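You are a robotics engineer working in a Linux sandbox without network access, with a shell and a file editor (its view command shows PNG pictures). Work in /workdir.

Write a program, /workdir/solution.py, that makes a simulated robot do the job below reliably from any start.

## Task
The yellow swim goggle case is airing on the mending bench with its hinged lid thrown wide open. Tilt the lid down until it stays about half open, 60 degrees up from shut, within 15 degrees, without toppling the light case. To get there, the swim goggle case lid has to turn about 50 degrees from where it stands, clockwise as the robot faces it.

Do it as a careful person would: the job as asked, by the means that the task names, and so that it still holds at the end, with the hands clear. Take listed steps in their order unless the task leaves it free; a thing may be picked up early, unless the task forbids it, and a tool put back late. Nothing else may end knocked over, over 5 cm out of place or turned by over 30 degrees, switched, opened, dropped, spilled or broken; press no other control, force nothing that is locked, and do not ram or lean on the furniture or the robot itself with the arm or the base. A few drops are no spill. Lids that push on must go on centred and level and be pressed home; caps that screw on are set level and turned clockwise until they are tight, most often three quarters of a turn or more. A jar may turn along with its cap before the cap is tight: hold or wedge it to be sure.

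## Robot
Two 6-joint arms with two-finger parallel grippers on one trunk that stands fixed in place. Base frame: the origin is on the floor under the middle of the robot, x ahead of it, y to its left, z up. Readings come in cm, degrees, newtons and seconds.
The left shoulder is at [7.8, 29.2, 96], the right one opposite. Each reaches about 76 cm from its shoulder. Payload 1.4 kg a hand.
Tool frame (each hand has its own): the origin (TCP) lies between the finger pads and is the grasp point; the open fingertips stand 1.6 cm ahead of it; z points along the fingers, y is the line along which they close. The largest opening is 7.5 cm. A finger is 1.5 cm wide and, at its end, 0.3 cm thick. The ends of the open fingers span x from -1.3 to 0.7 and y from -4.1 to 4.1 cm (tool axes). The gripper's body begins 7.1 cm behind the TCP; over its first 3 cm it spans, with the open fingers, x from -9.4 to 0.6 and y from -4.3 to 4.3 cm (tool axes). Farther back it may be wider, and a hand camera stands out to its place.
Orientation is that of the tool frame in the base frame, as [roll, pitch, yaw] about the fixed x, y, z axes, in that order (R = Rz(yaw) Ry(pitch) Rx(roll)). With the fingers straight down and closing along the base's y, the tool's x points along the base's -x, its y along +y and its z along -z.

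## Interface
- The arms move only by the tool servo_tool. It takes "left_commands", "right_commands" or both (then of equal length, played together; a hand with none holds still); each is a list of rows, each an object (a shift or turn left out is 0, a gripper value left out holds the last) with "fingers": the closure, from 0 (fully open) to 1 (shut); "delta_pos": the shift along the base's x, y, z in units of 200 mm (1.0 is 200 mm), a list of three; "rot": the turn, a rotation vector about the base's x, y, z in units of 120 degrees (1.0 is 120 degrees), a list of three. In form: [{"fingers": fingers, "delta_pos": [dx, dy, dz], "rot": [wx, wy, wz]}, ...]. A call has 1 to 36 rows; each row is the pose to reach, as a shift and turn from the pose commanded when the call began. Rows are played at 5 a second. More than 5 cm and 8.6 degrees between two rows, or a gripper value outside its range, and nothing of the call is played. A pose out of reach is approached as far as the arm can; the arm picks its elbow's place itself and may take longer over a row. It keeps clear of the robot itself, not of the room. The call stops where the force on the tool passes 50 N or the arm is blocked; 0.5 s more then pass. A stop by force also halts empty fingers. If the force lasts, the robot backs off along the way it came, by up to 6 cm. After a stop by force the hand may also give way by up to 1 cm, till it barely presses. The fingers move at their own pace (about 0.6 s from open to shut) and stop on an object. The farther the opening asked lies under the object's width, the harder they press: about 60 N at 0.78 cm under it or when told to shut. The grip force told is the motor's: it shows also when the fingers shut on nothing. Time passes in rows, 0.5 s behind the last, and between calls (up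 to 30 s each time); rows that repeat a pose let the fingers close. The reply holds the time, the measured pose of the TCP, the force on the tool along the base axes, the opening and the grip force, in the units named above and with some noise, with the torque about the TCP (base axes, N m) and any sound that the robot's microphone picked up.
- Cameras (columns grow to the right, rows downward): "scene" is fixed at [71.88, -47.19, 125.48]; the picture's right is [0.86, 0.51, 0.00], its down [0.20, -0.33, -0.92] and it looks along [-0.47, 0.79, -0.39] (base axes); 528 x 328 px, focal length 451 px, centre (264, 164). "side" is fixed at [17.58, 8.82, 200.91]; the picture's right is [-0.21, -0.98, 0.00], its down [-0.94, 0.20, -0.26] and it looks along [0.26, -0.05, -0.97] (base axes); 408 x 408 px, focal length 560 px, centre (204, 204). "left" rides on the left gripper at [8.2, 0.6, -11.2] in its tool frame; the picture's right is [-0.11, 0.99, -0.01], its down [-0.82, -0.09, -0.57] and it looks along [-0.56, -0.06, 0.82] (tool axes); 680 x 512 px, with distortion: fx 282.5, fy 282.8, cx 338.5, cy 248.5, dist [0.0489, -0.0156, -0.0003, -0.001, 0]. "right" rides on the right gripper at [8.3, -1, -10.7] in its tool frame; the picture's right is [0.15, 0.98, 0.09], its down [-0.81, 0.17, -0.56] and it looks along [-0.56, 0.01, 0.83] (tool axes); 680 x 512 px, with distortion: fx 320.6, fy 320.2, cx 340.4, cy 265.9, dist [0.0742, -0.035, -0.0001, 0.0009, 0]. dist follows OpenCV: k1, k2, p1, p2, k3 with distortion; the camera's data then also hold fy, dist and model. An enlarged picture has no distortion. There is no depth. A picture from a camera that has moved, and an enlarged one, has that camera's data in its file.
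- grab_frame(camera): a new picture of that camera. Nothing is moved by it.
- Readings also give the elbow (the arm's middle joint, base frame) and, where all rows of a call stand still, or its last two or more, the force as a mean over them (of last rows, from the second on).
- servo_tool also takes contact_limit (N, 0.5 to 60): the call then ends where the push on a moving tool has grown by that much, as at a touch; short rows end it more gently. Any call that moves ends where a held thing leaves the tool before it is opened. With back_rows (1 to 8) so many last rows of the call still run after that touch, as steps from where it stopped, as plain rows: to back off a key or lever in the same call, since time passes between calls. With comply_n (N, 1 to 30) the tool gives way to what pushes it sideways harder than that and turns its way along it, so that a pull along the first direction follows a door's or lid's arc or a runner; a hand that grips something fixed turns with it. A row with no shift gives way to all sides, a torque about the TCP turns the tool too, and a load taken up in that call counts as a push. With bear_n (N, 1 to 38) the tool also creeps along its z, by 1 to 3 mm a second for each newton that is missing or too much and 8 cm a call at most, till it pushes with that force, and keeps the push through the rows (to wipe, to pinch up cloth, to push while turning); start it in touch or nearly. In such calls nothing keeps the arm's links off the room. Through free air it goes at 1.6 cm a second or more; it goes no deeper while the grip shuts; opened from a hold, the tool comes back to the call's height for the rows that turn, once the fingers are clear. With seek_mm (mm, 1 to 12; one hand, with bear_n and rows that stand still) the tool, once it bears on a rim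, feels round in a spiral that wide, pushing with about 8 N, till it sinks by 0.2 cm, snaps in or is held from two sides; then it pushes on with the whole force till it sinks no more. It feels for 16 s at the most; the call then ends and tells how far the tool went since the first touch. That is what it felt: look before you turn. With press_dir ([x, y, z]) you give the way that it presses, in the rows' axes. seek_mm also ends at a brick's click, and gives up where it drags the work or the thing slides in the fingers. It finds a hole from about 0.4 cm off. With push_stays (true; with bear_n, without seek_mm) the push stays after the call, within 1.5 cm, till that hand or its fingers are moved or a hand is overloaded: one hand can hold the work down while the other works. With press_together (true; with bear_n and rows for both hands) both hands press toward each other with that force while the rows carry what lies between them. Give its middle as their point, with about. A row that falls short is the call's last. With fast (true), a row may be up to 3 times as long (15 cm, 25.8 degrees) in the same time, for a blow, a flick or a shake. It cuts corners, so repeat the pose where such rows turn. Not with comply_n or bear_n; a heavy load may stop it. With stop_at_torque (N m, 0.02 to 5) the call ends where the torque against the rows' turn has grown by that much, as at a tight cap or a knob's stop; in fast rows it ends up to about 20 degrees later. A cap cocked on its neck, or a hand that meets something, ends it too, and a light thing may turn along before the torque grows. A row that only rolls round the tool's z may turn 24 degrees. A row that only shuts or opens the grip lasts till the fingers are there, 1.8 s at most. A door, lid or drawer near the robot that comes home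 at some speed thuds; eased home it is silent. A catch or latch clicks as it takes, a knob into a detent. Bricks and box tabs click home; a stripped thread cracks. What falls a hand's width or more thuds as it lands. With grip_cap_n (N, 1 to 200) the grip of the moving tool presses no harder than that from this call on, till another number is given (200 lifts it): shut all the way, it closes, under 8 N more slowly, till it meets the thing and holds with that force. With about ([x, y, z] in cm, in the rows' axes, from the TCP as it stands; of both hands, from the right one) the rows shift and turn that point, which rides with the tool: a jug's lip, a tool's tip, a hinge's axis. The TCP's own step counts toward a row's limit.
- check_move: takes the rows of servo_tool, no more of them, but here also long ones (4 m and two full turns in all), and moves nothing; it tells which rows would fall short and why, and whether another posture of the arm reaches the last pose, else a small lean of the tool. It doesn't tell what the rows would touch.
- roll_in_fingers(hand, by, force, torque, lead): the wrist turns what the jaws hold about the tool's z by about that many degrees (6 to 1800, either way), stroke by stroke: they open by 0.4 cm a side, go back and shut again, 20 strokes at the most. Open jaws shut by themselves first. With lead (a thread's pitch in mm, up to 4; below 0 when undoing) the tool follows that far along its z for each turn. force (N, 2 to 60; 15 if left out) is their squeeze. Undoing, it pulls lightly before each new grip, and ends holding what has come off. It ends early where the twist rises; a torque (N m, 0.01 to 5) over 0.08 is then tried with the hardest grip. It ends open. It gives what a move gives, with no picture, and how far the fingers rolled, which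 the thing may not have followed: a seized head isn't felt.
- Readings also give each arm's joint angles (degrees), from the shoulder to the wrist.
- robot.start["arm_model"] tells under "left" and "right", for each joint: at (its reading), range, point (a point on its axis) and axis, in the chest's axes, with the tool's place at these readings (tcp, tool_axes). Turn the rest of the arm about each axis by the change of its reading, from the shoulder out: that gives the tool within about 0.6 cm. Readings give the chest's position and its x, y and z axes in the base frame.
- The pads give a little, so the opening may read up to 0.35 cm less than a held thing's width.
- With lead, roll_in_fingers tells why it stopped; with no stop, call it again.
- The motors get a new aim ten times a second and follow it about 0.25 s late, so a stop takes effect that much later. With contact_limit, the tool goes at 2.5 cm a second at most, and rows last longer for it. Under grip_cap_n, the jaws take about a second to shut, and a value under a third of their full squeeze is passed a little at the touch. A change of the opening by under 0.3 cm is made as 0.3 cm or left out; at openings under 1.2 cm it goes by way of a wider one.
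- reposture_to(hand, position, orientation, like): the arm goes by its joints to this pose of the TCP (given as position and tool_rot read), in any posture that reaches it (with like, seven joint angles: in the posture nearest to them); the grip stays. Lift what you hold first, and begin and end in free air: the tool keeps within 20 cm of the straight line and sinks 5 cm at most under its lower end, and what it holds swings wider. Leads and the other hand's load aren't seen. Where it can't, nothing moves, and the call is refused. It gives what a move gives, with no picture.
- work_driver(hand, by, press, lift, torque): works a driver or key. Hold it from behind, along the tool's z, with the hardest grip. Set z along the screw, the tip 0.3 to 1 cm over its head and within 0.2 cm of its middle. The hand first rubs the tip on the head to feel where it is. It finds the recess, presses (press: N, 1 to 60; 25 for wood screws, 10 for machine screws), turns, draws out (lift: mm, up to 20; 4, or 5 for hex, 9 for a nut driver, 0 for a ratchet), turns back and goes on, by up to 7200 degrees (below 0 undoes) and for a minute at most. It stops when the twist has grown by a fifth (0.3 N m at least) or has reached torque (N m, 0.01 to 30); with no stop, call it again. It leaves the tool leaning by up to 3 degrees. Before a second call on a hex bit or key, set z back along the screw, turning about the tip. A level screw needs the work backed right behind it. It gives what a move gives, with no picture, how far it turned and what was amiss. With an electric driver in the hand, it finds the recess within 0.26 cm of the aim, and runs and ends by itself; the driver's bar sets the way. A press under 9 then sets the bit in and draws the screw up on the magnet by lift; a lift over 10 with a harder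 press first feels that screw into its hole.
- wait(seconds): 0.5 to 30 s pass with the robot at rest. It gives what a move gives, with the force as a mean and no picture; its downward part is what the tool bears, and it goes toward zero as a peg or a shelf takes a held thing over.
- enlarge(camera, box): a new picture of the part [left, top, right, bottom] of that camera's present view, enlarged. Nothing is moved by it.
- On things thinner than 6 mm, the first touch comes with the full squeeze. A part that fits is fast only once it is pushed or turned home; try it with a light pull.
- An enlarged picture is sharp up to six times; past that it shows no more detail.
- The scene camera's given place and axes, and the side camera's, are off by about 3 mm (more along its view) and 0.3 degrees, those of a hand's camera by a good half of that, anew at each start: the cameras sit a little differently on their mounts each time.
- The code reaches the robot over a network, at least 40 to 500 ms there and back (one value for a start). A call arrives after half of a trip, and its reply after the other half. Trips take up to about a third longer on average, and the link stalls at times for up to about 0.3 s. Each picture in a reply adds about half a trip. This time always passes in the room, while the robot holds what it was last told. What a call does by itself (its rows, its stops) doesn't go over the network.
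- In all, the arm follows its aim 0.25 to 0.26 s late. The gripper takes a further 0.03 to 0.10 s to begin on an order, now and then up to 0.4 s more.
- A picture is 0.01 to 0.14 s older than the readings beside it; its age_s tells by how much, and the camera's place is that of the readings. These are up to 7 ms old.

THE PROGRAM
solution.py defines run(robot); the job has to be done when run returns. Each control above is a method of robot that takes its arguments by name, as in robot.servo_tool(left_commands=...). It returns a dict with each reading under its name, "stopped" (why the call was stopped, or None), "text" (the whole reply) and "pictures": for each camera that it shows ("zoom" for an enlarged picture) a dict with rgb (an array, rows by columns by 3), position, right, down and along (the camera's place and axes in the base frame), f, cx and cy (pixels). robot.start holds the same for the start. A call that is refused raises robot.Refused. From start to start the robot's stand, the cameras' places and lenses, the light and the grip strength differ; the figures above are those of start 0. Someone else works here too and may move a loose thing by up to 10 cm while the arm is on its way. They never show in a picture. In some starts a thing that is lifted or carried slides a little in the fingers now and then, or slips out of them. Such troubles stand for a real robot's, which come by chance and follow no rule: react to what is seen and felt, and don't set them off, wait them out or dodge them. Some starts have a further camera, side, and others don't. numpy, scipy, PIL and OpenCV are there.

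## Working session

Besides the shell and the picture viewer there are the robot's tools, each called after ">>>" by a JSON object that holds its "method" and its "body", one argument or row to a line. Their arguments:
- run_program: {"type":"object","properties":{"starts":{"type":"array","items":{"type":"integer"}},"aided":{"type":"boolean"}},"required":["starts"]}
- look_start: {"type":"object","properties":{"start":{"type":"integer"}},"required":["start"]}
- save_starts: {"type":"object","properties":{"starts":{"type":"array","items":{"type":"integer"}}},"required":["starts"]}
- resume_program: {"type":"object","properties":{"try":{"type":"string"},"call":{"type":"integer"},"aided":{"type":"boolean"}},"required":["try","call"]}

Start 0 reads:
t: 0.0
left_position: [27.77, 18.43, 101.6]
left_tool_rot: [-179.5, 0.0, 179.9]
left_ft_force: [-0.9, 1.2, -0.7]
left_moment: [0.01, 0.01, -0.01]
left_gripper_width: 7.5
left_finger_force: 0.0
left_joint angles: [23.6, 3.3, 0.0, 93.0, 83.6, 89.6, 23.5]
left_elbow: [9.2, 28.59, 122.4]
right_position: [26.43, -6.3, 101.68]
right_tool_rot: [179.7, -0.3, -179.9]
right_ft_force: [-0.3, -0.6, 0.2]
right_moment: [0.02, 0.03, 0.01]
right_gripper_width: 7.5
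right_finger_force: 0.1
right_joint angles: [43.5, 16.5, 0.0, 77.3, 86.2, 89.6, 43.4]
right_elbow: [12.91, -23.51, 121.3]
chest position: [0.0, -0.0, 96.02]
chest axes: [[1.0, -0.0004, 0.0], [0.0004, 1.0, 0.0], [0.0, 0.0, 1.0]]
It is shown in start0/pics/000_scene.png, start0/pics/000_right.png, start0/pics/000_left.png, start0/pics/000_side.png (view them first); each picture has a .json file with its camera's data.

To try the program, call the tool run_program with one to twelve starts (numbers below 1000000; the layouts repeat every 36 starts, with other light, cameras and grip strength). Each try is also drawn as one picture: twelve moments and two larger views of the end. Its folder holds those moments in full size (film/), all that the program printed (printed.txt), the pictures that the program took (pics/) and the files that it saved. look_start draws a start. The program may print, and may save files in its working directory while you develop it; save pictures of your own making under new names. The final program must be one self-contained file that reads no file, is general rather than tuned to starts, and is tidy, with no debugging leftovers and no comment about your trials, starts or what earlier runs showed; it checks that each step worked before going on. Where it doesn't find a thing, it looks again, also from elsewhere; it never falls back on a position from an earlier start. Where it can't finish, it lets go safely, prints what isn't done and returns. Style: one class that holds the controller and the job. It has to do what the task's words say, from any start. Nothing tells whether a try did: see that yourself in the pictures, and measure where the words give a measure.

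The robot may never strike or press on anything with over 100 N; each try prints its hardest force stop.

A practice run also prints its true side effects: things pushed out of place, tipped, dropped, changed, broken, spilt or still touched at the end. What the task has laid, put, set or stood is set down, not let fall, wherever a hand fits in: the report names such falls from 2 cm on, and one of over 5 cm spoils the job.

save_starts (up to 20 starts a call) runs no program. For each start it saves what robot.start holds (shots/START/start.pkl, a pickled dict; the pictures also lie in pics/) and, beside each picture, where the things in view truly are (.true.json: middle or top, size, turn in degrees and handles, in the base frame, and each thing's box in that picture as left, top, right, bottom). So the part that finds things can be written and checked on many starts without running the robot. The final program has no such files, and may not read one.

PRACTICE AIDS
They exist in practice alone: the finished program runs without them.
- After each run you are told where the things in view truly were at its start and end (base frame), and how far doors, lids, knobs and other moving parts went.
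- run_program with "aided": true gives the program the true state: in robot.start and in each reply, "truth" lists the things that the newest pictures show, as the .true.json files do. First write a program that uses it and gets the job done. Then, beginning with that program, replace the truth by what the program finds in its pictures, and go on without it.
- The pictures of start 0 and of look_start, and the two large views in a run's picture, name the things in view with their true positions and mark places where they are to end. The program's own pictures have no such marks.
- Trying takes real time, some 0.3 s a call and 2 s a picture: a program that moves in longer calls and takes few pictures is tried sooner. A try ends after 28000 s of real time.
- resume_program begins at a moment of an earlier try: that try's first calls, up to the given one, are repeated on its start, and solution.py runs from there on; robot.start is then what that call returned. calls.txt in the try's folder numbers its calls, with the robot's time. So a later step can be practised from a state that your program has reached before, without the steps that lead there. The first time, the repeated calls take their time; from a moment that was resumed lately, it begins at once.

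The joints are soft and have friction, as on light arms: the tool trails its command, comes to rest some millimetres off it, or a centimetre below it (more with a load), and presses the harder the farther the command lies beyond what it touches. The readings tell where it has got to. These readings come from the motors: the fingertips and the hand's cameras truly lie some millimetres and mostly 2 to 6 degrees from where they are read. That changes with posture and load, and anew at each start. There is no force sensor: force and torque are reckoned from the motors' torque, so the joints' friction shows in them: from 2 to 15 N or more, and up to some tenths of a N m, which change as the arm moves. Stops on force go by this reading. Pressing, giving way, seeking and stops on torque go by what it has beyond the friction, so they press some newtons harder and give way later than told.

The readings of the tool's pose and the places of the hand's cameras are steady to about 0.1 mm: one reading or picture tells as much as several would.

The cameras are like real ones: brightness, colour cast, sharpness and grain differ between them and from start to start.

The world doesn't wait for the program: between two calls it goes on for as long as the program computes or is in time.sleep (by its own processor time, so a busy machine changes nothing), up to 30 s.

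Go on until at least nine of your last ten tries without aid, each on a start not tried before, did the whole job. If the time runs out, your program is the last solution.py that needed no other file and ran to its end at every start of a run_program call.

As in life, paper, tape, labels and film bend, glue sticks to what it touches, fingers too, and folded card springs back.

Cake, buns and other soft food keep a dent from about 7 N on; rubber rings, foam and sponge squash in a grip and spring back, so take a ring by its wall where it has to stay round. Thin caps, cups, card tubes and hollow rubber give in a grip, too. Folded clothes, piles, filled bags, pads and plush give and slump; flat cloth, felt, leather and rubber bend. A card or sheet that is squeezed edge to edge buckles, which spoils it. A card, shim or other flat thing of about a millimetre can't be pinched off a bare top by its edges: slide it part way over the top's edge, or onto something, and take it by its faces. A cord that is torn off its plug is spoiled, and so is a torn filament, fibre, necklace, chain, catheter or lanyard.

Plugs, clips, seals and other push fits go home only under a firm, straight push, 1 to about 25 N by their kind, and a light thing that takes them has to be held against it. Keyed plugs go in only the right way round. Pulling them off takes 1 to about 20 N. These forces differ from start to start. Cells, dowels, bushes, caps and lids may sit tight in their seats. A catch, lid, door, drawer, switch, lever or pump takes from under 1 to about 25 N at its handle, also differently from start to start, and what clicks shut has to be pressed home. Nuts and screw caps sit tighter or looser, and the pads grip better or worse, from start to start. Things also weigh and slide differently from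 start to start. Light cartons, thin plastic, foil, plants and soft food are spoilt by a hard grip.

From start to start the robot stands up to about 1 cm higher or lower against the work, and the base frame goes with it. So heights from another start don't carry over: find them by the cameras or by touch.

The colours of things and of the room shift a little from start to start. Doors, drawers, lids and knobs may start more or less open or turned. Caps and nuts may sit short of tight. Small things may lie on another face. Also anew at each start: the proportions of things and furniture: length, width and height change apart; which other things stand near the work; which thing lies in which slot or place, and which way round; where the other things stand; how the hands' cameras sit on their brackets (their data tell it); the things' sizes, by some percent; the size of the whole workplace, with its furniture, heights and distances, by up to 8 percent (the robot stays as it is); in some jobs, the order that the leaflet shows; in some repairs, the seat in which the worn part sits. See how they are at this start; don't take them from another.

```bash
cd /workdir; ls -laR . | head -50; for f in start0/pics/*.json; do echo $f; cat $f; echo; done
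```

```text
.:
total 16
drwxr-xr-x  4 agent agent 4096 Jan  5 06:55 .
drwxr-xr-x 22 root  root  4096 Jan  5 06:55 ..
drwxr-xr-x  2 agent agent 4096 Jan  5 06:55 pics
drwxr-xr-x  3 agent agent 4096 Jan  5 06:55 start0

./pics:
total 8
drwxr-xr-x 2 agent agent 4096 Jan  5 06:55 .
drwxr-xr-x 4 agent agent 4096 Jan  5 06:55 ..

./start0:
total 12
drwxr-xr-x 3 agent agent 4096 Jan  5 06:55 .
drwxr-xr-x 4 agent agent 4096 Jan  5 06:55 ..
drwxr-xr-x 2 agent agent 4096 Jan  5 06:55 pics

./start0/pics:
total 1320
drwxr-xr-x 2 agent agent   4096 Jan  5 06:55 .
drwxr-xr-x 3 agent agent   4096 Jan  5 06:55 ..
-rw-r--r-- 1 agent agent    277 Jan  1  1970 000_left.json
-rw-r--r-- 1 agent agent 427196 Jan  1  1970 000_left.png
-rw-r--r-- 1 agent agent    275 Jan  1  1970 000_right.json
-rw-r--r-- 1 agent agent 381631 Jan  1  1970 000_right.png
-rw-r--r-- 1 agent agent    196 Jan  1  1970 000_scene.json
-rw-r--r-- 1 agent agent 237371 Jan  1  1970 000_scene.png
-rw-r--r-- 1 agent agent    194 Jan  1  1970 000_side.json
-rw-r--r-- 1 agent agent 273726 Jan  1  1970 000_side.png
start0/pics/000_left.json
{"position": [19.53, 19.12, 112.82], "right": [0.1087, 0.9941, -0.0033], "down": [0.8184, -0.0876, 0.5679], "along": [0.5643, -0.0645, -0.8231], "f": 282.5, "cx": 338.5, "cy": 248.5, "fy": 282.8, "dist": [0.0489, -0.0156, -0.0003, -0.001, 0], "model": "radial", "age_s": 0.031}
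start0/pics/000_right.json
{"position": [18.21, -7.36, 112.34], "right": [-0.1536, 0.9847, -0.0825], "down": [0.8132, 0.1734, 0.5555], "along": [0.5613, 0.0182, -0.8274], "f": 320.6, "cx": 340.4, "cy": 265.9, "fy": 320.2, "dist": [0.0742, -0.035, -0.0001, 0.0009, 0], "model": "radial", "age_s": 0.045}
start0/pics/000_scene.json
{"position": [71.88, -47.19, 125.48], "right": [0.8599, 0.5104, 0.0], "down": [0.1968, -0.3316, -0.9227], "along": [-0.4709, 0.7934, -0.3856], "f": 450.6, "cx": 264.0, "cy": 164.0, "age_s": 0.101}
start0/pics/000_side.json
{"position": [17.58, 8.82, 200.91], "right": [-0.2085, -0.978, 0.0], "down": [-0.9439, 0.2012, -0.262], "along": [0.2562, -0.0546, -0.9651], "f": 560.5, "cx": 204.0, "cy": 204.0, "age_s": 0.092}
```

View /workdir/start0/pics/000_scene.png

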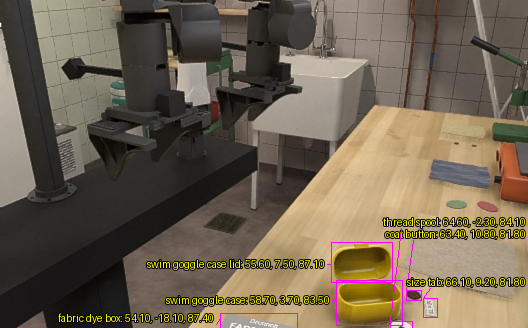

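View /workdir/start0/pics/000_right.png

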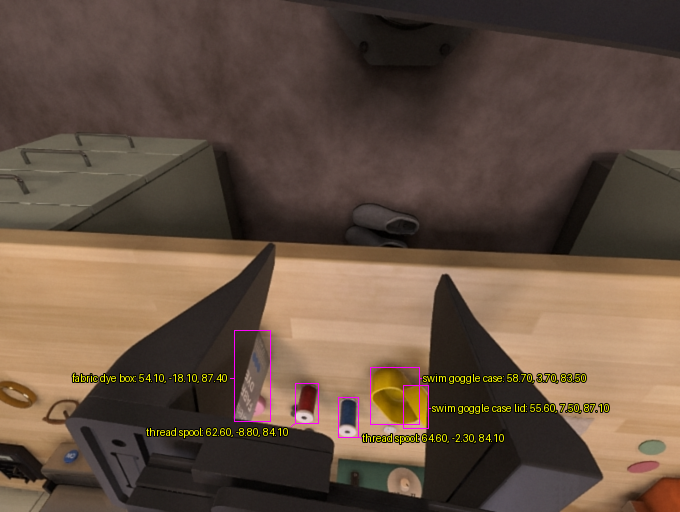

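View /workdir/start0/pics/000_left.png

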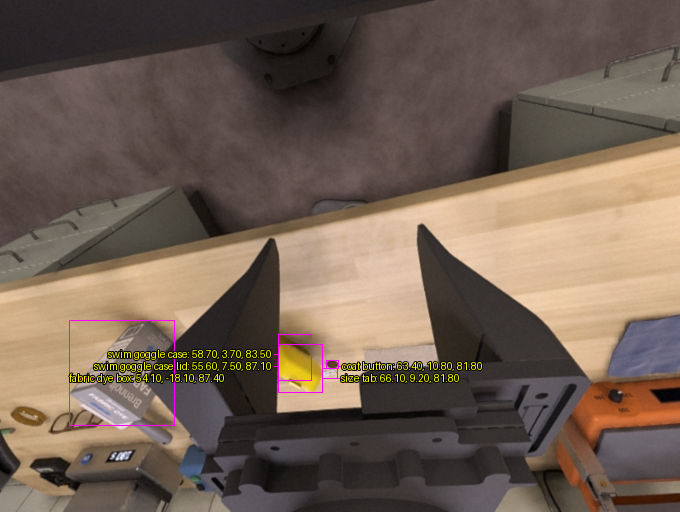

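View /workdir/start0/pics/000_side.png

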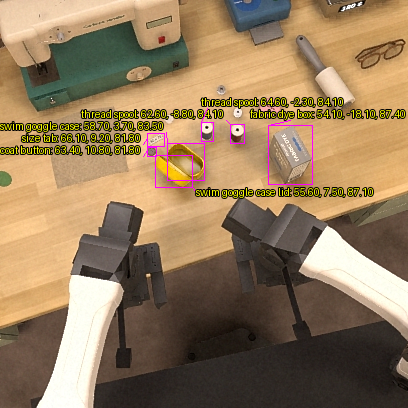

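>>> {"method": "save_starts", "body": {
  "starts": [0,1,2,3,4,5,6,7,8,9,10,11,12,13,14,15,16,17,18,19]
}}

```text
shots/0: start.pkl, pics/000_scene.true.json, pics/000_right.true.json, pics/000_left.true.json, pics/000_side.true.json
shots/1: start.pkl, pics/000_scene.true.json, pics/000_right.true.json, pics/000_left.true.json, pics/000_side.true.json
shots/2: start.pkl, pics/000_scene.true.json, pics/000_right.true.json, pics/000_left.true.json, pics/000_side.true.json
shots/3: start.pkl, pics/000_scene.true.json, pics/000_right.true.json, pics/000_left.true.json, pics/000_side.true.json
shots/4: start.pkl, pics/000_scene.true.json, pics/000_right.true.json, pics/000_left.true.json, pics/000_side.true.json
shots/5: start.pkl, pics/000_scene.true.json, pics/000_right.true.json, pics/000_left.true.json, pics/000_side.true.json
shots/6: start.pkl, pics/000_scene.true.json, pics/000_right.true.json, pics/000_left.true.json, pics/000_side.true.json
shots/7: start.pkl, pics/000_scene.true.json, pics/000_right.true.json, pics/000_left.true.json, pics/000_side.true.json
shots/8: start.pkl, pics/000_scene.true.json, pics/000_right.true.json, pics/000_left.true.json, pics/000_side.true.json
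shots/9: start.pkl, pics/000_scene.true.json, pics/000_right.true.json, pics/000_left.true.json, pics/000_side.true.json
shots/10: start.pkl, pics/000_scene.true.json, pics/000_right.true.json, pics/000_left.true.json, pics/000_side.true.json
shots/11: start.pkl, pics/000_scene.true.json, pics/000_right.true.json, pics/000_left.true.json, pics/000_side.true.json
shots/12: start.pkl, pics/000_scene.true.json, pics/000_right.true.json, pics/000_left.true.json, pics/000_side.true.json
shots/13: start.pkl, pics/000_scene.true.json, pics/000_right.true.json, pics/000_left.true.json, pics/000_side.true.json
shots/14: start.pkl, pics/000_scene.true.json, pics/000_right.true.json, pics/000_left.true.json, pics/000_side.true.json
shots/15: start.pkl, pics/000_scene.true.json, pics/000_right.true.json, pics/000_left.true.json, pics/000_side.true.json
shots/16: start.pkl, pics/000_scene.true.json, pics/000_right.true.json, pics/000_left.true.json, pics/000_side.true.json
shots/17: start.pkl, pics/000_scene.true.json, pics/000_right.true.json, pics/000_left.true.json, pics/000_side.true.json
shots/18: start.pkl, pics/000_scene.true.json, pics/000_right.true.json, pics/000_left.true.json, pics/000_side.true.json
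shots/19: start.pkl, pics/000_scene.true.json, pics/000_right.true.json, pics/000_left.true.json, pics/000_side.true.json
```

```bash
cd /workdir; ls -R shots | head -40; nproc; free -g; python3 -c "import cv2, scipy, numpy; print(cv2.__version__, scipy.__version__, numpy.__version__)"; pip list 2>/dev/null
```

```text
shots:
0
1
10
11
12
13
14
15
16
17
18
19
2
3
4
5
6
7
8
9

shots/0:
pics
start.pkl

shots/0/pics:
000_left.json
000_left.png
000_left.true.json
000_right.json
000_right.png
000_right.true.json
000_scene.json
000_scene.png
000_scene.true.json
000_side.json
000_side.png
000_side.true.json

2
               total        used        free      shared  buff/cache   available
Mem:               3           0           3           0           0           3
Swap:              0           0           0
4.12.0 1.16.1 2.3.5
```

```bash
cd /workdir; cat shots/0/pics/000_scene.true.json; echo; python3 -c "
import pickle
d=pickle.load(open('shots/0/start.pkl','rb'))
for k,v in d.items():
    if k!='pictures': print(k, v)
for k,v in d['pictures'].items():
    print(k,{a:(b if a!='rgb' else b.shape) for a,b in v.items()})
"
```

```text
{"time_s": 0.0, "things": [{"name": "swim goggle case lid", "centre": [55.6, 7.5, 87.1], "handles": [[55.8, 7.3, 90.1]], "moves": "turns", "axis": [-0.78, -0.63, 0.0], "pivot": [57.1, 5.6, 85.2], "now": 110.0, "shut_open": [0.0, 110.0], "box": [331, 242, 392, 282]}, {"name": "fabric dye box", "centre": [54.1, -18.1, 87.4], "size": [8.3, 4.6, 11.4], "yaw": 14.0, "tilt": 0, "foot_top_z": [81.7, 93.1], "box": [220, 313, 297, 328]}, {"name": "swim goggle case", "centre": [58.7, 3.7, 83.5], "size": [8.8, 4.9, 3.5], "yaw": 39.0, "tilt": 0, "foot_top_z": [81.7, 85.2], "box": [336, 280, 402, 325]}, {"name": "thread spool", "centre": [62.6, -8.8,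 84.1], "size": [2.8, 2.8, 4.7], "yaw": -157.0, "tilt": 0, "foot_top_z": [81.7, 86.4]}, {"name": "coat button", "centre": [63.4, 10.8, 81.8], "size": [2.2, 2.1, 0.3], "yaw": -156.0, "tilt": 0, "foot_top_z": [81.7, 82.0], "box": [406, 290, 421, 300]}, {"name": "thread spool", "centre": [64.6, -2.3, 84.1], "size": [2.8, 2.8, 4.7], "yaw": 179.0, "tilt": 0, "foot_top_z": [81.7, 86.4], "box": [390, 321, 412, 328]}, {"name": "size tab", "centre": [66.1, 9.2, 81.8], "size": [3.7, 1.5, 0.1], "yaw": -71.0, "tilt": 0, "foot_top_z": [81.7, 81.8], "box": [423, 298, 437, 317]}]}
stopped None
text t: 0.0
left_position: [27.77, 18.43, 101.6]
left_tool_rot: [-179.5, 0.0, 179.9]
left_ft_force: [-0.9, 1.2, -0.7]
left_moment: [0.01, 0.01, -0.01]
left_gripper_width: 7.5
left_finger_force: 0.0
left_joint angles: [23.6, 3.3, 0.0, 93.0, 83.6, 89.6, 23.5]
left_elbow: [9.2, 28.59, 122.4]
right_position: [26.43, -6.3, 101.68]
right_tool_rot: [179.7, -0.3, -179.9]
right_ft_force: [-0.3, -0.6, 0.2]
right_moment: [0.02, 0.03, 0.01]
right_gripper_width: 7.5
right_finger_force: 0.1
right_joint angles: [43.5, 16.5, 0.0, 77.3, 86.2, 89.6, 43.4]
right_elbow: [12.91, -23.51, 121.3]
chest position: [0.0, -0.0, 96.02]
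chest axes: [[1.0, -0.0004, 0.0], [0.0004, 1.0, 0.0], [0.0, 0.0, 1.0]]
t 0.0
left_position [27.77, 18.43, 101.6]
left_tool_rot [-179.5, 0.0, 179.9]
left_ft_force [-0.9, 1.2, -0.7]
left_moment [0.01, 0.01, -0.01]
left_gripper_width 7.5
left_finger_force 0.0
left_joint angles [23.6, 3.3, 0.0, 93.0, 83.6, 89.6, 23.5]
left_elbow [9.2, 28.59, 122.4]
right_position [26.43, -6.3, 101.68]
right_tool_rot [179.7, -0.3, -179.9]
right_ft_force [-0.3, -0.6, 0.2]
right_moment [0.02, 0.03, 0.01]
right_gripper_width 7.5
right_finger_force 0.1
right_joint angles [43.5, 16.5, 0.0, 77.3, 86.2, 89.6, 43.4]
right_elbow [12.91, -23.51, 121.3]
chest position [0.0, -0.0, 96.02]
chest axes [[1.0, -0.0004, 0.0], [0.0004, 1.0, 0.0], [0.0, 0.0, 1.0]]
arm_model {'left': {'at': [23.59, 3.29, 0.0, 92.96, 83.57, 89.57, 23.53], 'range': [[-148.0, 173.0], [-88.0, 118.0], [0.0, 0.0], [2.0, 175.0], [-88.0, 88.0], [2.0, 178.0], [-118.0, 118.0]], 'point': [[6.0, 30.0, -4.09], [7.83, 29.2, 0.0], [7.83, 29.2, 0.0], [9.22, 28.59, 26.36], [32.14, 18.58, 29.65], [35.78, 17.0, 22.27], [32.16, 18.55, 18.72]], 'axis': [[0.0, 0.0, -1.0], [0.4001, 0.9165, 0.0], [0.0, 0.0, 0.0], [0.4001, 0.9165, 0.0], [0.4001, 0.9165, 0.0], [0.9164, -0.4001, 0.0031], [0.0002, 0.0082, 1.0]], 'slides': [False, False, False, False, False, False, False], 'tcp': [27.76, 18.45, 5.63], 'tool_axes': [[-1.0, 0.0011, 0.0001], [0.0011, 1.0, -0.0082], [-0.0002, -0.0082, -1.0]]}, 'right': {'at': [43.51, 16.49, 0.0, 77.31, 86.21, 89.6, 43.39], 'range': [[-148.0, 173.0], [-88.0, 118.0], [0.0, 0.0], [2.0, 175.0], [-88.0, 88.0], [2.0, 178.0], [-118.0, 118.0]], 'point': [[6.0, -30.0, -4.09], [7.45, -28.62, 0.0], [7.45, -28.62, 0.0], [12.88, -23.46, 25.31], [30.9, -6.36, 29.68], [33.76, -3.64, 22.28], [30.88, -6.34, 18.75]], 'axis': [[0.0, 0.0, 1.0], [-0.6885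, 0.7252, 0.0], [0.0, 0.0, 0.0], [-0.6885, 0.7252, 0.0], [-0.6885, 0.7252, 0.0], [-0.7252, -0.6885, 0.0001], [-0.0049, 0.005, -1.0]], 'slides': [False, False, False, False, False, False, False], 'tcp': [26.42, -6.29, 5.67], 'tool_axes': [[-1.0, -0.0021, 0.0049], [-0.0021, 1.0, 0.005], [-0.0049, 0.005, -1.0]]}}
scene {'position': array([ 71.88, -47.19, 125.48]), 'right': array([0.8599, 0.5104, 0.    ]), 'down': array([ 0.1968, -0.3316, -0.9227]), 'along': array([-0.4709,  0.7934, -0.3856]), 'f': 450.6, 'cx': 264.0, 'cy': 164.0, 'age_s': 0.101, 'rgb': (328, 528, 3)}
right {'position': array([ 18.21,  -7.36, 112.34]), 'right': array([-0.1536,  0.9847, -0.0825]), 'down': array([0.8132, 0.1734, 0.5555]), 'along': array([ 0.5613,  0.0182, -0.8274]), 'f': 320.6, 'cx': 340.4, 'cy': 265.9, 'fy': 320.2, 'dist': array([ 0.0742, -0.035 , -0.0001,  0.0009,  0.    ]), 'model': 'radial', 'age_s': 0.045, 'rgb': (512, 680, 3)}
left {'position': array([ 19.53,  19.12, 112.82]), 'right': array([ 0.1087,  0.9941, -0.0033]), 'down': array([ 0.8184, -0.0876,  0.5679]), 'along': array([ 0.5643, -0.0645, -0.8231]), 'f': 282.5, 'cx': 338.5, 'cy': 248.5, 'fy': 282.8, 'dist': array([ 0.0489, -0.0156, -0.0003, -0.001 ,  0.    ]), 'model': 'radial', 'age_s': 0.031, 'rgb': (512, 680, 3)}
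side {'position': array([ 17.58,   8.82, 200.91]), 'right': array([-0.2085, -0.978 ,  0.    ]), 'down': array([-0.9439,  0.2012, -0.262 ]), 'along': array([ 0.2562, -0.0546, -0.9651]), 'f': 560.5, 'cx': 204.0, 'cy': 204.0, 'age_s': 0.092, 'rgb': (408, 408, 3)}
```

```bash
cd /workdir; python3 -c "
import json,glob
for s in range(20):
    seen={}
    for f in glob.glob(f'shots/{s}/pics/*.true.json'):
        d=json.load(open(f))
        if s==1: print(f,d)
"; ls shots/*/pics | grep -c side.png
```

```text
shots/1/pics/000_side.true.json {'time_s': 0.0, 'things': [{'name': 'swim goggle case lid', 'centre': [62.8, -10.5, 99.6], 'handles': [[63.0, -10.2, 103.2]], 'moves': 'turns', 'axis': [0.76, -0.65, 0.01], 'pivot': [64.6, -8.4, 97.5], 'now': 110.0, 'shut_open': [0.0, 110.0], 'box': [272, 149, 312, 179]}, {'name': 'body lotion bottle', 'centre': [50.4, -22.7, 100.6], 'size': [5.8, 5.8, 14.5], 'yaw': -60.0, 'tilt': 0, 'foot_top_z': [93.4, 107.9], 'box': [318, 209, 353, 247]}, {'name': 'body lotion pump', 'centre': [50.0, -23.0, 110.2], 'handles': [[50.4, -22.7, 110.9]], 'moves': 'slides', 'axis': [0.0, 0.0, -1.0], 'now': -0.0, 'shut_open': [0.0, 1.3], 'box': [341, 205, 354, 226]}, {'name': 'bubble bath bottle', 'centre': [55.6, 9.7, 100.6], 'size': [6.4, 4.0, 14.5], 'yaw': 16.0, 'tilt': 0, 'foot_top_z': [93.4, 107.9], 'box': [194, 154, 212, 193]}, {'name': 'bubble bath flip lid', 'centre': [55.7, 9.6, 108.3], 'handles': [[56.1, 8.1, 108.4]], 'moves': 'turns', 'axis': [-0.96, -0.28, 0.0], 'pivot': [55.3, 11.0, 107.9], 'now': -0.0, 'shut_open': [0.0, 150.0], 'box': [197, 145, 211, 164]}, {'name': 'thread spool', 'centre': [67.2, -32.4, 96.1], 'size': [3.1, 3.1, 5.5], 'yaw': 149.0, 'tilt': 0, 'foot_top_z': [93.4, 98.9], 'box': [376, 170, 396, 191]}, {'name': 'swim goggle case',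 'centre': [66.5, -6.2, 95.5], 'size': [10.3, 5.7, 4.1], 'yaw': 140.0, 'tilt': 1, 'foot_top_z': [93.4, 97.6], 'box': [258, 137, 299, 175]}, {'name': 'thread spool', 'centre': [71.0, -22.2, 96.1], 'size': [3.1, 3.1, 5.5], 'yaw': 138.0, 'tilt': 0, 'foot_top_z': [93.4, 98.9], 'box': [338, 145, 356, 167]}, {'name': 'size tab', 'centre': [71.0, -10.0, 93.4], 'size': [4.1, 1.7, 0.1], 'yaw': -104.0, 'tilt': 0, 'foot_top_z': [93.4, 93.5]}]}
shots/1/pics/000_scene.true.json {'time_s': 0.0, 'things': [{'name': 'swim goggle case lid', 'centre': [62.8, -10.5, 99.6], 'handles': [[63.0, -10.2, 103.2]], 'moves': 'turns', 'axis': [0.76, -0.65, 0.01], 'pivot': [64.6, -8.4, 97.5], 'now': 110.0, 'shut_open': [0.0, 110.0], 'box': [106, 192, 164, 227]}, {'name': 'body lotion bottle', 'centre': [50.4, -22.7, 100.6], 'size': [5.8, 5.8, 14.5], 'yaw': -60.0, 'tilt': 0, 'foot_top_z': [93.4, 107.9], 'box': [141, 139, 171, 205]}, {'name': 'body lotion pump', 'centre': [50.0, -23.0, 110.2], 'handles': [[50.4, -22.7, 110.9]], 'moves': 'slides', 'axis': [0.0, 0.0, -1.0], 'now': -0.0, 'shut_open': [0.0, 1.3], 'box': [147, 124, 161, 141]}, {'name': 'bubble bath bottle', 'centre': [55.6, 9.7, 100.6], 'size': [6.4, 4.0, 14.5], 'yaw': 16.0, 'tilt': 0, 'foot_top_z': [93.4, 107.9], 'box': [224, 187, 253, 273]}, {'name': 'bubble bath flip lid', 'centre': [55.7, 9.6, 108.3], 'handles': [[56.1, 8.1, 108.4]], 'moves': 'turns', 'axis': [-0.96, -0.28, 0.0], 'pivot': [55.3, 11.0, 107.9], 'now': -0.0, 'shut_open': [0.0, 150.0], 'box': [227, 179, 248, 192]}, {'name': 'thread spool', 'centre': [67.2, -32.4, 96.1], 'size': [3.1, 3.1, 5.5], 'yaw': 149.0, 'tilt': 0, 'foot_top_z': [93.4, 98.9], 'box': [55, 186, 73, 208]}, {'name': 'swim goggle case', 'centre': [66.5, -6.2, 95.5], 'size': [10.3, 5.7, 4.1], 'yaw': 140.0, 'tilt':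 1, 'foot_top_z': [93.4, 97.6], 'box': [102, 227, 164, 263]}, {'name': 'thread spool', 'centre': [71.0, -22.2, 96.1], 'size': [3.1, 3.1, 5.5], 'yaw': 138.0, 'tilt': 0, 'foot_top_z': [93.4, 98.9], 'box': [58, 205, 79, 238]}, {'name': 'size tab', 'centre': [71.0, -10.0, 93.4], 'size': [4.1, 1.7, 0.1], 'yaw': -104.0, 'tilt': 0, 'foot_top_z': [93.4, 93.5], 'box': [93, 250, 107, 264]}]}
shots/1/pics/000_right.true.json {'time_s': 0.0, 'things': [{'name': 'swim goggle case lid', 'centre': [62.8, -10.5, 99.6], 'handles': [[63.0, -10.2, 103.2]], 'moves': 'turns', 'axis': [0.76, -0.65, 0.01], 'pivot': [64.6, -8.4, 97.5], 'now': 110.0, 'shut_open': [0.0, 110.0]}, {'name': 'body lotion bottle', 'centre': [50.4, -22.7, 100.6], 'size': [5.8, 5.8, 14.5], 'yaw': -60.0, 'tilt': 0, 'foot_top_z': [93.4, 107.9]}, {'name': 'body lotion pump', 'centre': [50.0, -23.0, 110.2], 'handles': [[50.4, -22.7, 110.9]], 'moves': 'slides', 'axis': [0.0, 0.0, -1.0], 'now': -0.0, 'shut_open': [0.0, 1.3]}, {'name': 'bubble bath bottle', 'centre': [55.6, 9.7, 100.6], 'size': [6.4, 4.0, 14.5], 'yaw': 16.0, 'tilt': 0, 'foot_top_z': [93.4, 107.9]}, {'name': 'bubble bath flip lid', 'centre': [55.7, 9.6, 108.3], 'handles': [[56.1, 8.1, 108.4]], 'moves': 'turns', 'axis': [-0.96, -0.28, 0.0], 'pivot': [55.3, 11.0, 107.9], 'now': -0.0, 'shut_open': [0.0, 150.0]}, {'name': 'thread spool', 'centre': [67.2, -32.4, 96.1], 'size': [3.1, 3.1, 5.5], 'yaw': 149.0, 'tilt': 0, 'foot_top_z': [93.4, 98.9]}, {'name': 'swim goggle case', 'centre': [66.5, -6.2, 95.5], 'size': [10.3, 5.7, 4.1], 'yaw': 140.0, 'tilt': 1, 'foot_top_z': [93.4, 97.6]}, {'name': 'thread spool', 'centre': [71.0, -22.2, 96.1], 'size': [3.1, 3.1, 5.5], 'yaw': 138.0, 'tilt': 0, 'foot_top_z': [93.4, 98.9]}, {'name': 'size tab', 'centre': [71.0, -10.0, 93.4],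 'size': [4.1, 1.7, 0.1], 'yaw': -104.0, 'tilt': 0, 'foot_top_z': [93.4, 93.5]}]}
shots/1/pics/000_left.true.json {'time_s': 0.0, 'things': [{'name': 'swim goggle case lid', 'centre': [62.8, -10.5, 99.6], 'handles': [[63.0, -10.2, 103.2]], 'moves': 'turns', 'axis': [0.76, -0.65, 0.01], 'pivot': [64.6, -8.4, 97.5], 'now': 110.0, 'shut_open': [0.0, 110.0]}, {'name': 'body lotion bottle', 'centre': [50.4, -22.7, 100.6], 'size': [5.8, 5.8, 14.5], 'yaw': -60.0, 'tilt': 0, 'foot_top_z': [93.4, 107.9]}, {'name': 'body lotion pump', 'centre': [50.0, -23.0, 110.2], 'handles': [[50.4, -22.7, 110.9]], 'moves': 'slides', 'axis': [0.0, 0.0, -1.0], 'now': -0.0, 'shut_open': [0.0, 1.3]}, {'name': 'bubble bath bottle', 'centre': [55.6, 9.7, 100.6], 'size': [6.4, 4.0, 14.5], 'yaw': 16.0, 'tilt': 0, 'foot_top_z': [93.4, 107.9]}, {'name': 'bubble bath flip lid', 'centre': [55.7, 9.6, 108.3], 'handles': [[56.1, 8.1, 108.4]], 'moves': 'turns', 'axis': [-0.96, -0.28, 0.0], 'pivot': [55.3, 11.0, 107.9], 'now': -0.0, 'shut_open': [0.0, 150.0]}, {'name': 'thread spool', 'centre': [67.2, -32.4, 96.1], 'size': [3.1, 3.1, 5.5], 'yaw': 149.0, 'tilt': 0, 'foot_top_z': [93.4, 98.9]}, {'name': 'swim goggle case', 'centre': [66.5, -6.2, 95.5], 'size': [10.3, 5.7, 4.1], 'yaw': 140.0, 'tilt': 1, 'foot_top_z': [93.4, 97.6]}, {'name': 'thread spool', 'centre': [71.0, -22.2, 96.1], 'size': [3.1, 3.1, 5.5], 'yaw': 138.0, 'tilt': 0, 'foot_top_z': [93.4, 98.9]}, {'name': 'size tab', 'centre': [71.0, -10.0, 93.4], 'size': [4.1, 1.7, 0.1], 'yaw': -104.0, 'tilt': 0, 'foot_top_z': [93.4, 93.5]}]}
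20
```

```bash
cd /workdir; mkdir -p dev; cat > dev/tr.py <<'EOF'
import json,glob,pickle
def truth(s):
    seen={}
    for f in glob.glob(f'/workdir/shots/{s}/pics/*.true.json'):
        for t in json.load(open(f))['things']:
            seen[(t['name'],tuple(t.get('centre',t.get('top',[]))))]=t
    return list(seen.values())
def start(s):
    return pickle.load(open(f'/workdir/shots/{s}/start.pkl','rb'))
EOF
cd dev; python3 -c "
from tr import *
import numpy as np
for s in range(20):
    T=truth(s); d=start(s)
    l=[t for t in T if t['name']=='swim goggle case lid'][0]; c=[t for t in T if t['name']=='swim goggle case'][0]
    f=np.array(c['centre'])-l['pivot']
    print(s,c['centre'],c['size'],'front',round(np.degrees(np.arctan2(f[1],f[0]))),c['tilt'],c['foot_top_z'],l['pivot'],l['handles'],l['now'],l['shut_open'],d['left_position'],d['right_position'],d['chest position'][2])
    print('     ',[(t['name'],round(float(np.hypot(*(np.array(t['centre'])-c['centre'])[:2])),1),t.get('size',[0,0,0])[2]) for t in T if 'goggle' not in t['name']])
"
```

```text
0 [58.7, 3.7, 83.5] [8.8, 4.9, 3.5] front -50 0 [81.7, 85.2] [57.1, 5.6, 85.2] [[55.8, 7.3, 90.1]] 110.0 [0.0, 110.0] [27.77, 18.43, 101.6] [26.43, -6.3, 101.68] 96.02
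      [('fabric dye box', 22.3, 11.4), ('thread spool', 13.1, 4.7), ('coat button', 8.5, 0.3), ('thread spool', 8.4, 4.7), ('size tab', 9.2, 0.1)]
1 [66.5, -6.2, 95.5] [10.3, 5.7, 4.1] front 49 1 [93.4, 97.6] [64.6, -8.4, 97.5] [[63.0, -10.2, 103.2]] 110.0 [0.0, 110.0] [30.67, 29.75, 88.47] [29.91, -24.46, 88.44] 96.0
      [('body lotion bottle', 23.1, 14.5), ('body lotion pump', 23.5, 0), ('bubble bath bottle', 19.3, 14.5), ('bubble bath flip lid', 19.1, 0), ('thread spool', 26.2, 5.5), ('thread spool', 16.6, 5.5), ('size tab', 5.9, 0.1)]
2 [55.8, -0.1, 90.0] [10.3, 5.7, 4.1] front 56 0 [87.9, 92.1] [54.2, -2.5, 92.1] [[53.1, -4.2, 97.9]] 106.4 [0.0, 110.0] [30.43, 30.18, 88.43] [30.76, -30.3, 88.46] 96.0
      [('thread spool', 25.9, 5.2), ('sewing tape measure', 40.5, 1.5), ('thread spool', 26.8, 5.2)]Traceback (most recent call last):
  File "<string>", line 6, in <module>
    l=[t for t in T if t['name']=='swim goggle case lid'][0]; c=[t for t in T if t['name']=='swim goggle case'][0]
                                                                ~~~~~~~~~~~~~~~~~~~~~~~~~~~~~~~~~~~~~~~~~~~~~~~^^^
IndexError: list index out of range
```

```bash
cd /workdir/dev; python3 -c "
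from tr import *
import numpy as np, cv2
for cam,sz,n in (('scene',(480,300),4),('side',(380,380),5)):
    ims=[]
    for s in range(20):
        p=start(s)['pictures'].get(cam)
        im=cv2.resize(p['rgb'],sz) if p else np.zeros((sz[1],sz[0],3),np.uint8)
        im=im.copy(); cv2.putText(im,str(s),(5,20),0,0.7,(255,0,255),2); ims.append(im)
    M=np.vstack([np.hstack(ims[i:i+n]) for i in range(0,20,n)])
    cv2.imwrite(f'm_{cam}.jpg',M[...,::-1])
"
```

```text
(no output)
```

```bash
cd /workdir/dev; cat > lst.py <<'EOF'
from tr import *
import numpy as np, sys
for s in range(int(sys.argv[1]),int(sys.argv[2])):
    T=truth(s); d=start(s)
    l=[t for t in T if t['name']=='swim goggle case lid']; c=[t for t in T if t['name']=='swim goggle case']
    print(s,list(d['pictures']),d['left_position'],d['right_position'],d['left_tool_rot'],d['right_tool_rot'],d['chest position'][2])
    if not l: print('   no lid',[t['name'] for t in T]); continue
    l=l[0]; c=c[0] if c else {}
    a=l['axis']
    print('    ',c.get('centre'),c.get('size'),'front',round(np.degrees(np.arctan2(a[0],-a[1]))),c.get('tilt'),c.get('foot_top_z'),l['pivot'],l['handles'],l['now'],l['shut_open'])
    print('     ',[(t['name'],round(float(np.hypot(*(np.array(t['centre'])-l['pivot'])[:2])),1),t.get('size',[0,0,0])[2]) for t in T if 'goggle case' not in t['name']])
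EOF
python3 lst.py 0 20
```

```text
0 ['scene', 'right', 'left', 'side'] [27.77, 18.43, 101.6] [26.43, -6.3, 101.68] [-179.5, 0.0, 179.9] [179.7, -0.3, -179.9] 96.02
     [58.7, 3.7, 83.5] [8.8, 4.9, 3.5] front -51 0 [81.7, 85.2] [57.1, 5.6, 85.2] [[55.8, 7.3, 90.1]] 110.0 [0.0, 110.0]
      [('fabric dye box', 23.9, 11.4), ('thread spool', 15.4, 4.7), ('coat button', 8.2, 0.3), ('thread spool', 10.9, 4.7), ('size tab', 9.7, 0.1)]
1 ['scene', 'right', 'left', 'side'] [30.67, 29.75, 88.47] [29.91, -24.46, 88.44] [-179.6, 0.4, 179.5] [179.8, 0.1, -180.0] 96.0
     [66.5, -6.2, 95.5] [10.3, 5.7, 4.1] front 49 1 [93.4, 97.6] [64.6, -8.4, 97.5] [[63.0, -10.2, 103.2]] 110.0 [0.0, 110.0]
      [('body lotion bottle', 20.2, 14.5), ('body lotion pump', 20.6, 0), ('bubble bath bottle', 20.2, 14.5), ('bubble bath flip lid', 20.1, 0), ('thread spool', 24.1, 5.5), ('thread spool', 15.2, 5.5), ('size tab', 6.6, 0.1)]
2 ['scene', 'right', 'left', 'side'] [30.43, 30.18, 88.43] [30.76, -30.3, 88.46] [179.8, -0.2, 179.9] [-179.5, 0.5, 179.9] 96.0
     [55.8, -0.1, 90.0] [10.3, 5.7, 4.1] front 57 0 [87.9, 92.1] [54.2, -2.5, 92.1] [[53.1, -4.2, 97.9]] 106.4 [0.0, 110.0]
      [('thread spool', 24.8, 5.2), ('sewing tape measure', 39.1, 1.5), ('thread spool', 26.3, 5.2)]
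3 ['scene', 'right', 'left', 'side'] [30.5, 30.03, 103.21] [23.78, -46.13, 103.38] [-179.5, -0.3, -179.9] [-180.0, 0.3, 179.6] 96.01
     None None front -37 None None [60.4, -4.8, 101.8] [[58.5, -3.4, 107.7]] 108.4 [0.0, 110.0]
      [('lint roller', 47.4, 5.5)]
4 ['scene', 'right', 'left', 'side'] [39.7, 30.33, 88.47] [39.87, -29.93, 88.42] [179.6, 0.1, -180.0] [-179.7, 0.3, -179.4] 95.99
     [65.8, -6.2, 90.5] [10.2, 5.7, 4.1] front 34 0 [88.5, 92.5] [63.4, -7.7, 92.5] [[61.4, -9.0, 98.2]] 110.0 [0.0, 110.0]
      [('white wash bottle', 24.8, 20.4), ('thread spool', 20.1, 5.1), ('empty bobbin', 27.2, 1.2), ('size tab', 14.7, 0.1), ('thread spool', 23.2, 5.1), ('iron-on patch', 48.3, 0.2), ('sewing tape measure', 41.9, 1.5), ('lint roller', 50.7, 5.5)]
5 ['scene', 'right', 'left', 'side'] [29.67, 15.15, 101.34] [30.97, -13.43, 97.69] [-179.8, -0.2, -179.9] [179.6, 1.3, -179.8] 96.01
     [58.8, -3.4, 79.1] [8.9, 5.0, 3.6] front -57 0 [77.3, 80.8] [57.5, -1.3, 80.8] [[56.4, 0.5, 85.8]] 110.0 [0.0, 110.0]
      [('thread spool', 20.8, 4.5), ('thread spool', 16.3, 4.5), ('empty bobbin', 13.3, 1.0), ('empty bobbin', 18.8, 1.0), ('sewing tape measure', 33.2, 1.4), ('coat button', 11.2, 0.3)]
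6 ['scene', 'right', 'left', 'side'] [29.91, 24.45, 88.42] [29.34, -37.59, 88.42] [-179.9, 0.2, -180.0] [179.8, 0.4, -179.4] 96.03
     [63.1, -1.4, 97.5] [10.1, 5.6, 4.0] front 38 0 [95.5, 99.5] [60.9, -3.2, 99.5] [[59.5, -4.3, 105.3]] 104.5 [0.0, 110.0]
      [('pain relief box', 24.1, 9.4), ('toilet roll', 23.5, 10.8), ('thread spool', 27.1, 5.5), ('thread spool', 12.5, 5.5), ('iron-on patch', 42.3, 0.2)]
7 ['scene', 'right', 'left', 'side'] [39.83, 30.03, 88.55] [30.57, -30.0, 88.45] [-179.9, 0.4, 179.8] [179.5, 0.1, -179.9] 96.02
     [67.0, 2.7, 98.4] [10.0, 5.6, 4.0] front 49 0 [96.4, 100.4] [65.1, 0.6, 100.4] [[64.0, -0.7, 106.1]] 103.7 [0.0, 110.0]
      [('vinegar bottle', 23.1, 25.5)]
8 ['scene', 'right', 'left', 'side'] [30.49, 30.12, 88.57] [30.8, -30.09, 88.48] [179.7, -0.1, 179.7] [179.6, 0.6, 179.9] 96.0
     [63.1, 6.3, 100.4] [9.9, 5.5, 3.9] front -22 0 [98.4, 102.4] [60.6, 7.3, 102.4] [[58.5, 8.2, 107.8]] 110.0 [0.0, 110.0]
      [('fabric dye box', 24.4, 17.1), ('vinegar bottle', 26.6, 26.1)]
9 ['scene', 'right', 'left', 'side'] [30.56, 30.23, 88.48] [30.73, -29.91, 88.44] [179.6, 0.1, -179.9] [179.7, 0.5, -179.7] 96.0
     [62.5, 2.8, 95.3] [9.7, 5.4, 3.9] front -10 0 [93.4, 97.3] [59.8, 3.3, 97.3] [[57.6, 3.7, 102.7]] 110.0 [0.0, 110.0]
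      [('shower gel bottle', 22.1, 17.5), ('shower gel flip lid', 22.1, 0), ('thread spool', 25.9, 5.4), ('sewing tape measure', 40.0, 1.6), ('size tab', 18.6, 0.1), ('iron-on patch', 38.9, 0.2)]
10 ['scene', 'right', 'left', 'side'] [39.98, 30.08, 88.64] [39.74, -30.29, 88.47] [-179.7, 0.8, -180.0] [-179.8, 0.1, 179.8] 96.02
     [65.7, 6.7, 89.5] [10.4, 5.8, 4.2] front 31 0 [87.4, 91.6] [63.2, 5.3, 91.6] [[61.6, 4.3, 97.6]] 104.5 [0.0, 110.0]
      [('roll-on deodorant', 21.8, 10.0), ('thread spool', 31.9, 5.1), ('sewing tape measure', 43.9, 1.5), ('size tab', 21.1, 0.1), ('iron-on patch', 41.1, 0.2), ('thread spool', 28.9, 5.1)]
11 ['scene', 'right', 'left', 'side'] [30.7, 29.78, 88.5] [30.68, -30.0, 88.48] [-179.8, 0.4, 179.4] [-179.6, 0.4, -179.5] 95.99
     [66.6, 9.1, 100.0] [10.5, 5.9, 4.2] front 20 0 [97.9, 102.1] [63.9, 8.1, 102.1] [[61.6, 7.3, 107.9]] 110.0 [0.0, 110.0]
      []
12 ['scene', 'right', 'left', 'side'] [32.3, 22.54, 101.74] [26.7, -6.07, 100.62] [-179.8, -0.1, -180.0] [-179.9, 0.3, -179.9] 96.0
     [56.2, 5.0, 78.4] [8.7, 4.9, 3.5] front -39 0 [76.7, 80.2] [54.3, 6.5, 80.2] [[52.7, 7.8, 85.0]] 110.0 [0.0, 110.0]
      [('white wash bottle', 24.4, 17.8), ('thread spool', 21.1, 4.5), ('thread spool', 12.8, 4.5), ('cocktail napkin', 20.9, 0), ('coat button', 12.2, 0.3), ('iron-on patch', 44.8, 0.2)]
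13 ['scene', 'right', 'left', 'side'] [30.13, 13.69, 99.96] [25.53, -9.38, 100.07] [179.6, -1.0, 179.8] [179.4, 0.0, -179.8] 96.0
     [65.2, -1.0, 81.6] [9.1, 5.1, 3.7] front -6 0 [79.8, 83.4] [62.7, -0.7, 83.4] [[60.6, -0.5, 88.5]] 110.0 [0.0, 110.0]
      [('insoles box', 19.7, 11.0)]
14 ['scene', 'right', 'left', 'side'] [30.77, 30.08, 88.53] [39.69, -30.15, 88.44] [179.6, 0.6, 179.6] [179.9, 0.0, -180.0] 96.0
     [69.7, 0.9, 89.9] [10.4, 5.8, 4.1] front -45 0 [87.8, 92.0] [67.6, 3.0, 92.0] [[65.9, 4.7, 97.7]] 110.0 [0.0, 110.0]
      [('thread spool', 18.2, 5.1), ('sewing tape measure', 30.9, 1.5), ('thread spool', 25.1, 5.1), ('iron-on patch', 39.9, 0.2)]
15 ['scene', 'right', 'left', 'side'] [29.63, 15.64, 97.01] [25.77, -9.28, 100.47] [180.0, 0.6, 179.9] [-179.7, 0.3, -179.9] 96.0
     [47.6, 1.8, 78.7] [8.9, 5.0, 3.6] front -42 0 [76.9, 80.5] [45.7, 3.5, 80.5] [[44.2, 4.9, 85.4]] 110.0 [0.0, 110.0]
      [('night cream jar', 21.5, 10.2), ('bubble bath flip lid', 14.9, 0), ('bubble bath bottle', 15.0, 14.7), ('thread spool', 21.4, 4.5), ('thread spool', 25.6, 4.5), ('cocktail napkin', 23.4, 0), ('size tab', 18.0, 0.1), ('iron-on patch', 39.2, 0.2)]
16 ['scene', 'right', 'left', 'side'] [26.57, 6.81, 97.52] [33.64, -20.5, 97.45] [180.0, 0.5, 179.9] [179.6, -0.1, 180.0] 95.99
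     [51.3, -7.6, 79.0] [9.2, 5.2, 3.7] front 39 0 [77.1, 80.8] [49.2, -9.2, 80.8] [[48.2, -10.1, 86.2]] 101.6 [0.0, 110.0]
      [('thread spool', 18.7, 4.4), ('softener bottle', 24.2, 17.7), ('thread spool', 18.7, 4.4), ('sewing tape measure', 27.0, 1.3), ('empty bobbin', 25.1, 1.0), ('coat button', 16.2, 0.3), ('coat button', 17.2, 0.3), ('size tab', 22.6, 0.1), ('empty bobbin', 27.9, 1.0), ('lint roller', 41.2, 4.8)]
17 ['scene', 'right', 'left', 'side'] [30.67, 29.76, 88.51] [30.55, -30.0, 88.44] [-179.6, 0.5, 179.5] [179.6, 0.0, -179.9] 96.0
     [50.9, 9.7, 89.3] [9.9, 5.6, 4.0] front 9 0 [87.4, 91.3] [48.1, 9.3, 91.3] [[45.8, 8.9, 96.8]] 110.0 [0.0, 110.0]
      [('bubble bath bottle', 20.3, 14.1), ('bubble bath flip lid', 20.4, 0), ('iron-on patch', 40.7, 0.2), ('thread spool', 26.3, 5.1), ('cocktail napkin', 29.9, 0), ('coat button', 20.6, 0.3)]
18 ['scene', 'right', 'left', 'side'] [25.38, 9.95, 100.43] [30.88, -12.7, 98.06] [-179.7, -0.3, 180.0] [-179.8, 0.3, -179.8] 96.01
     [61.8, -3.6, 79.7] [9.0, 5.1, 3.6] front -22 0 [77.9, 81.5] [59.4, -2.7, 81.5] [[57.4, -1.9, 86.5]] 110.0 [0.0, 110.0]
      [('wool wash bottle', 18.8, 18.1), ('thread spool', 13.3, 4.5), ('thread spool', 22.9, 4.5), ('size tab', 8.9, 0.1)]
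19 ['scene', 'right', 'left', 'side'] [26.25, 7.59, 101.32] [29.37, -16.18, 101.22] [-179.6, 0.3, 179.9] [-179.9, 0.3, -179.9] 96.02
     [55.1, -3.6, 82.7] [9.3, 5.2, 3.7] front 0 0 [80.9, 84.6] [52.5, -3.6, 84.6] [[51.0, -3.6, 89.9]] 102.6 [0.0, 110.0]
      [('allergy tablets box', 20.1, 9.4), ('thread spool', 17.5, 4.7)]
```

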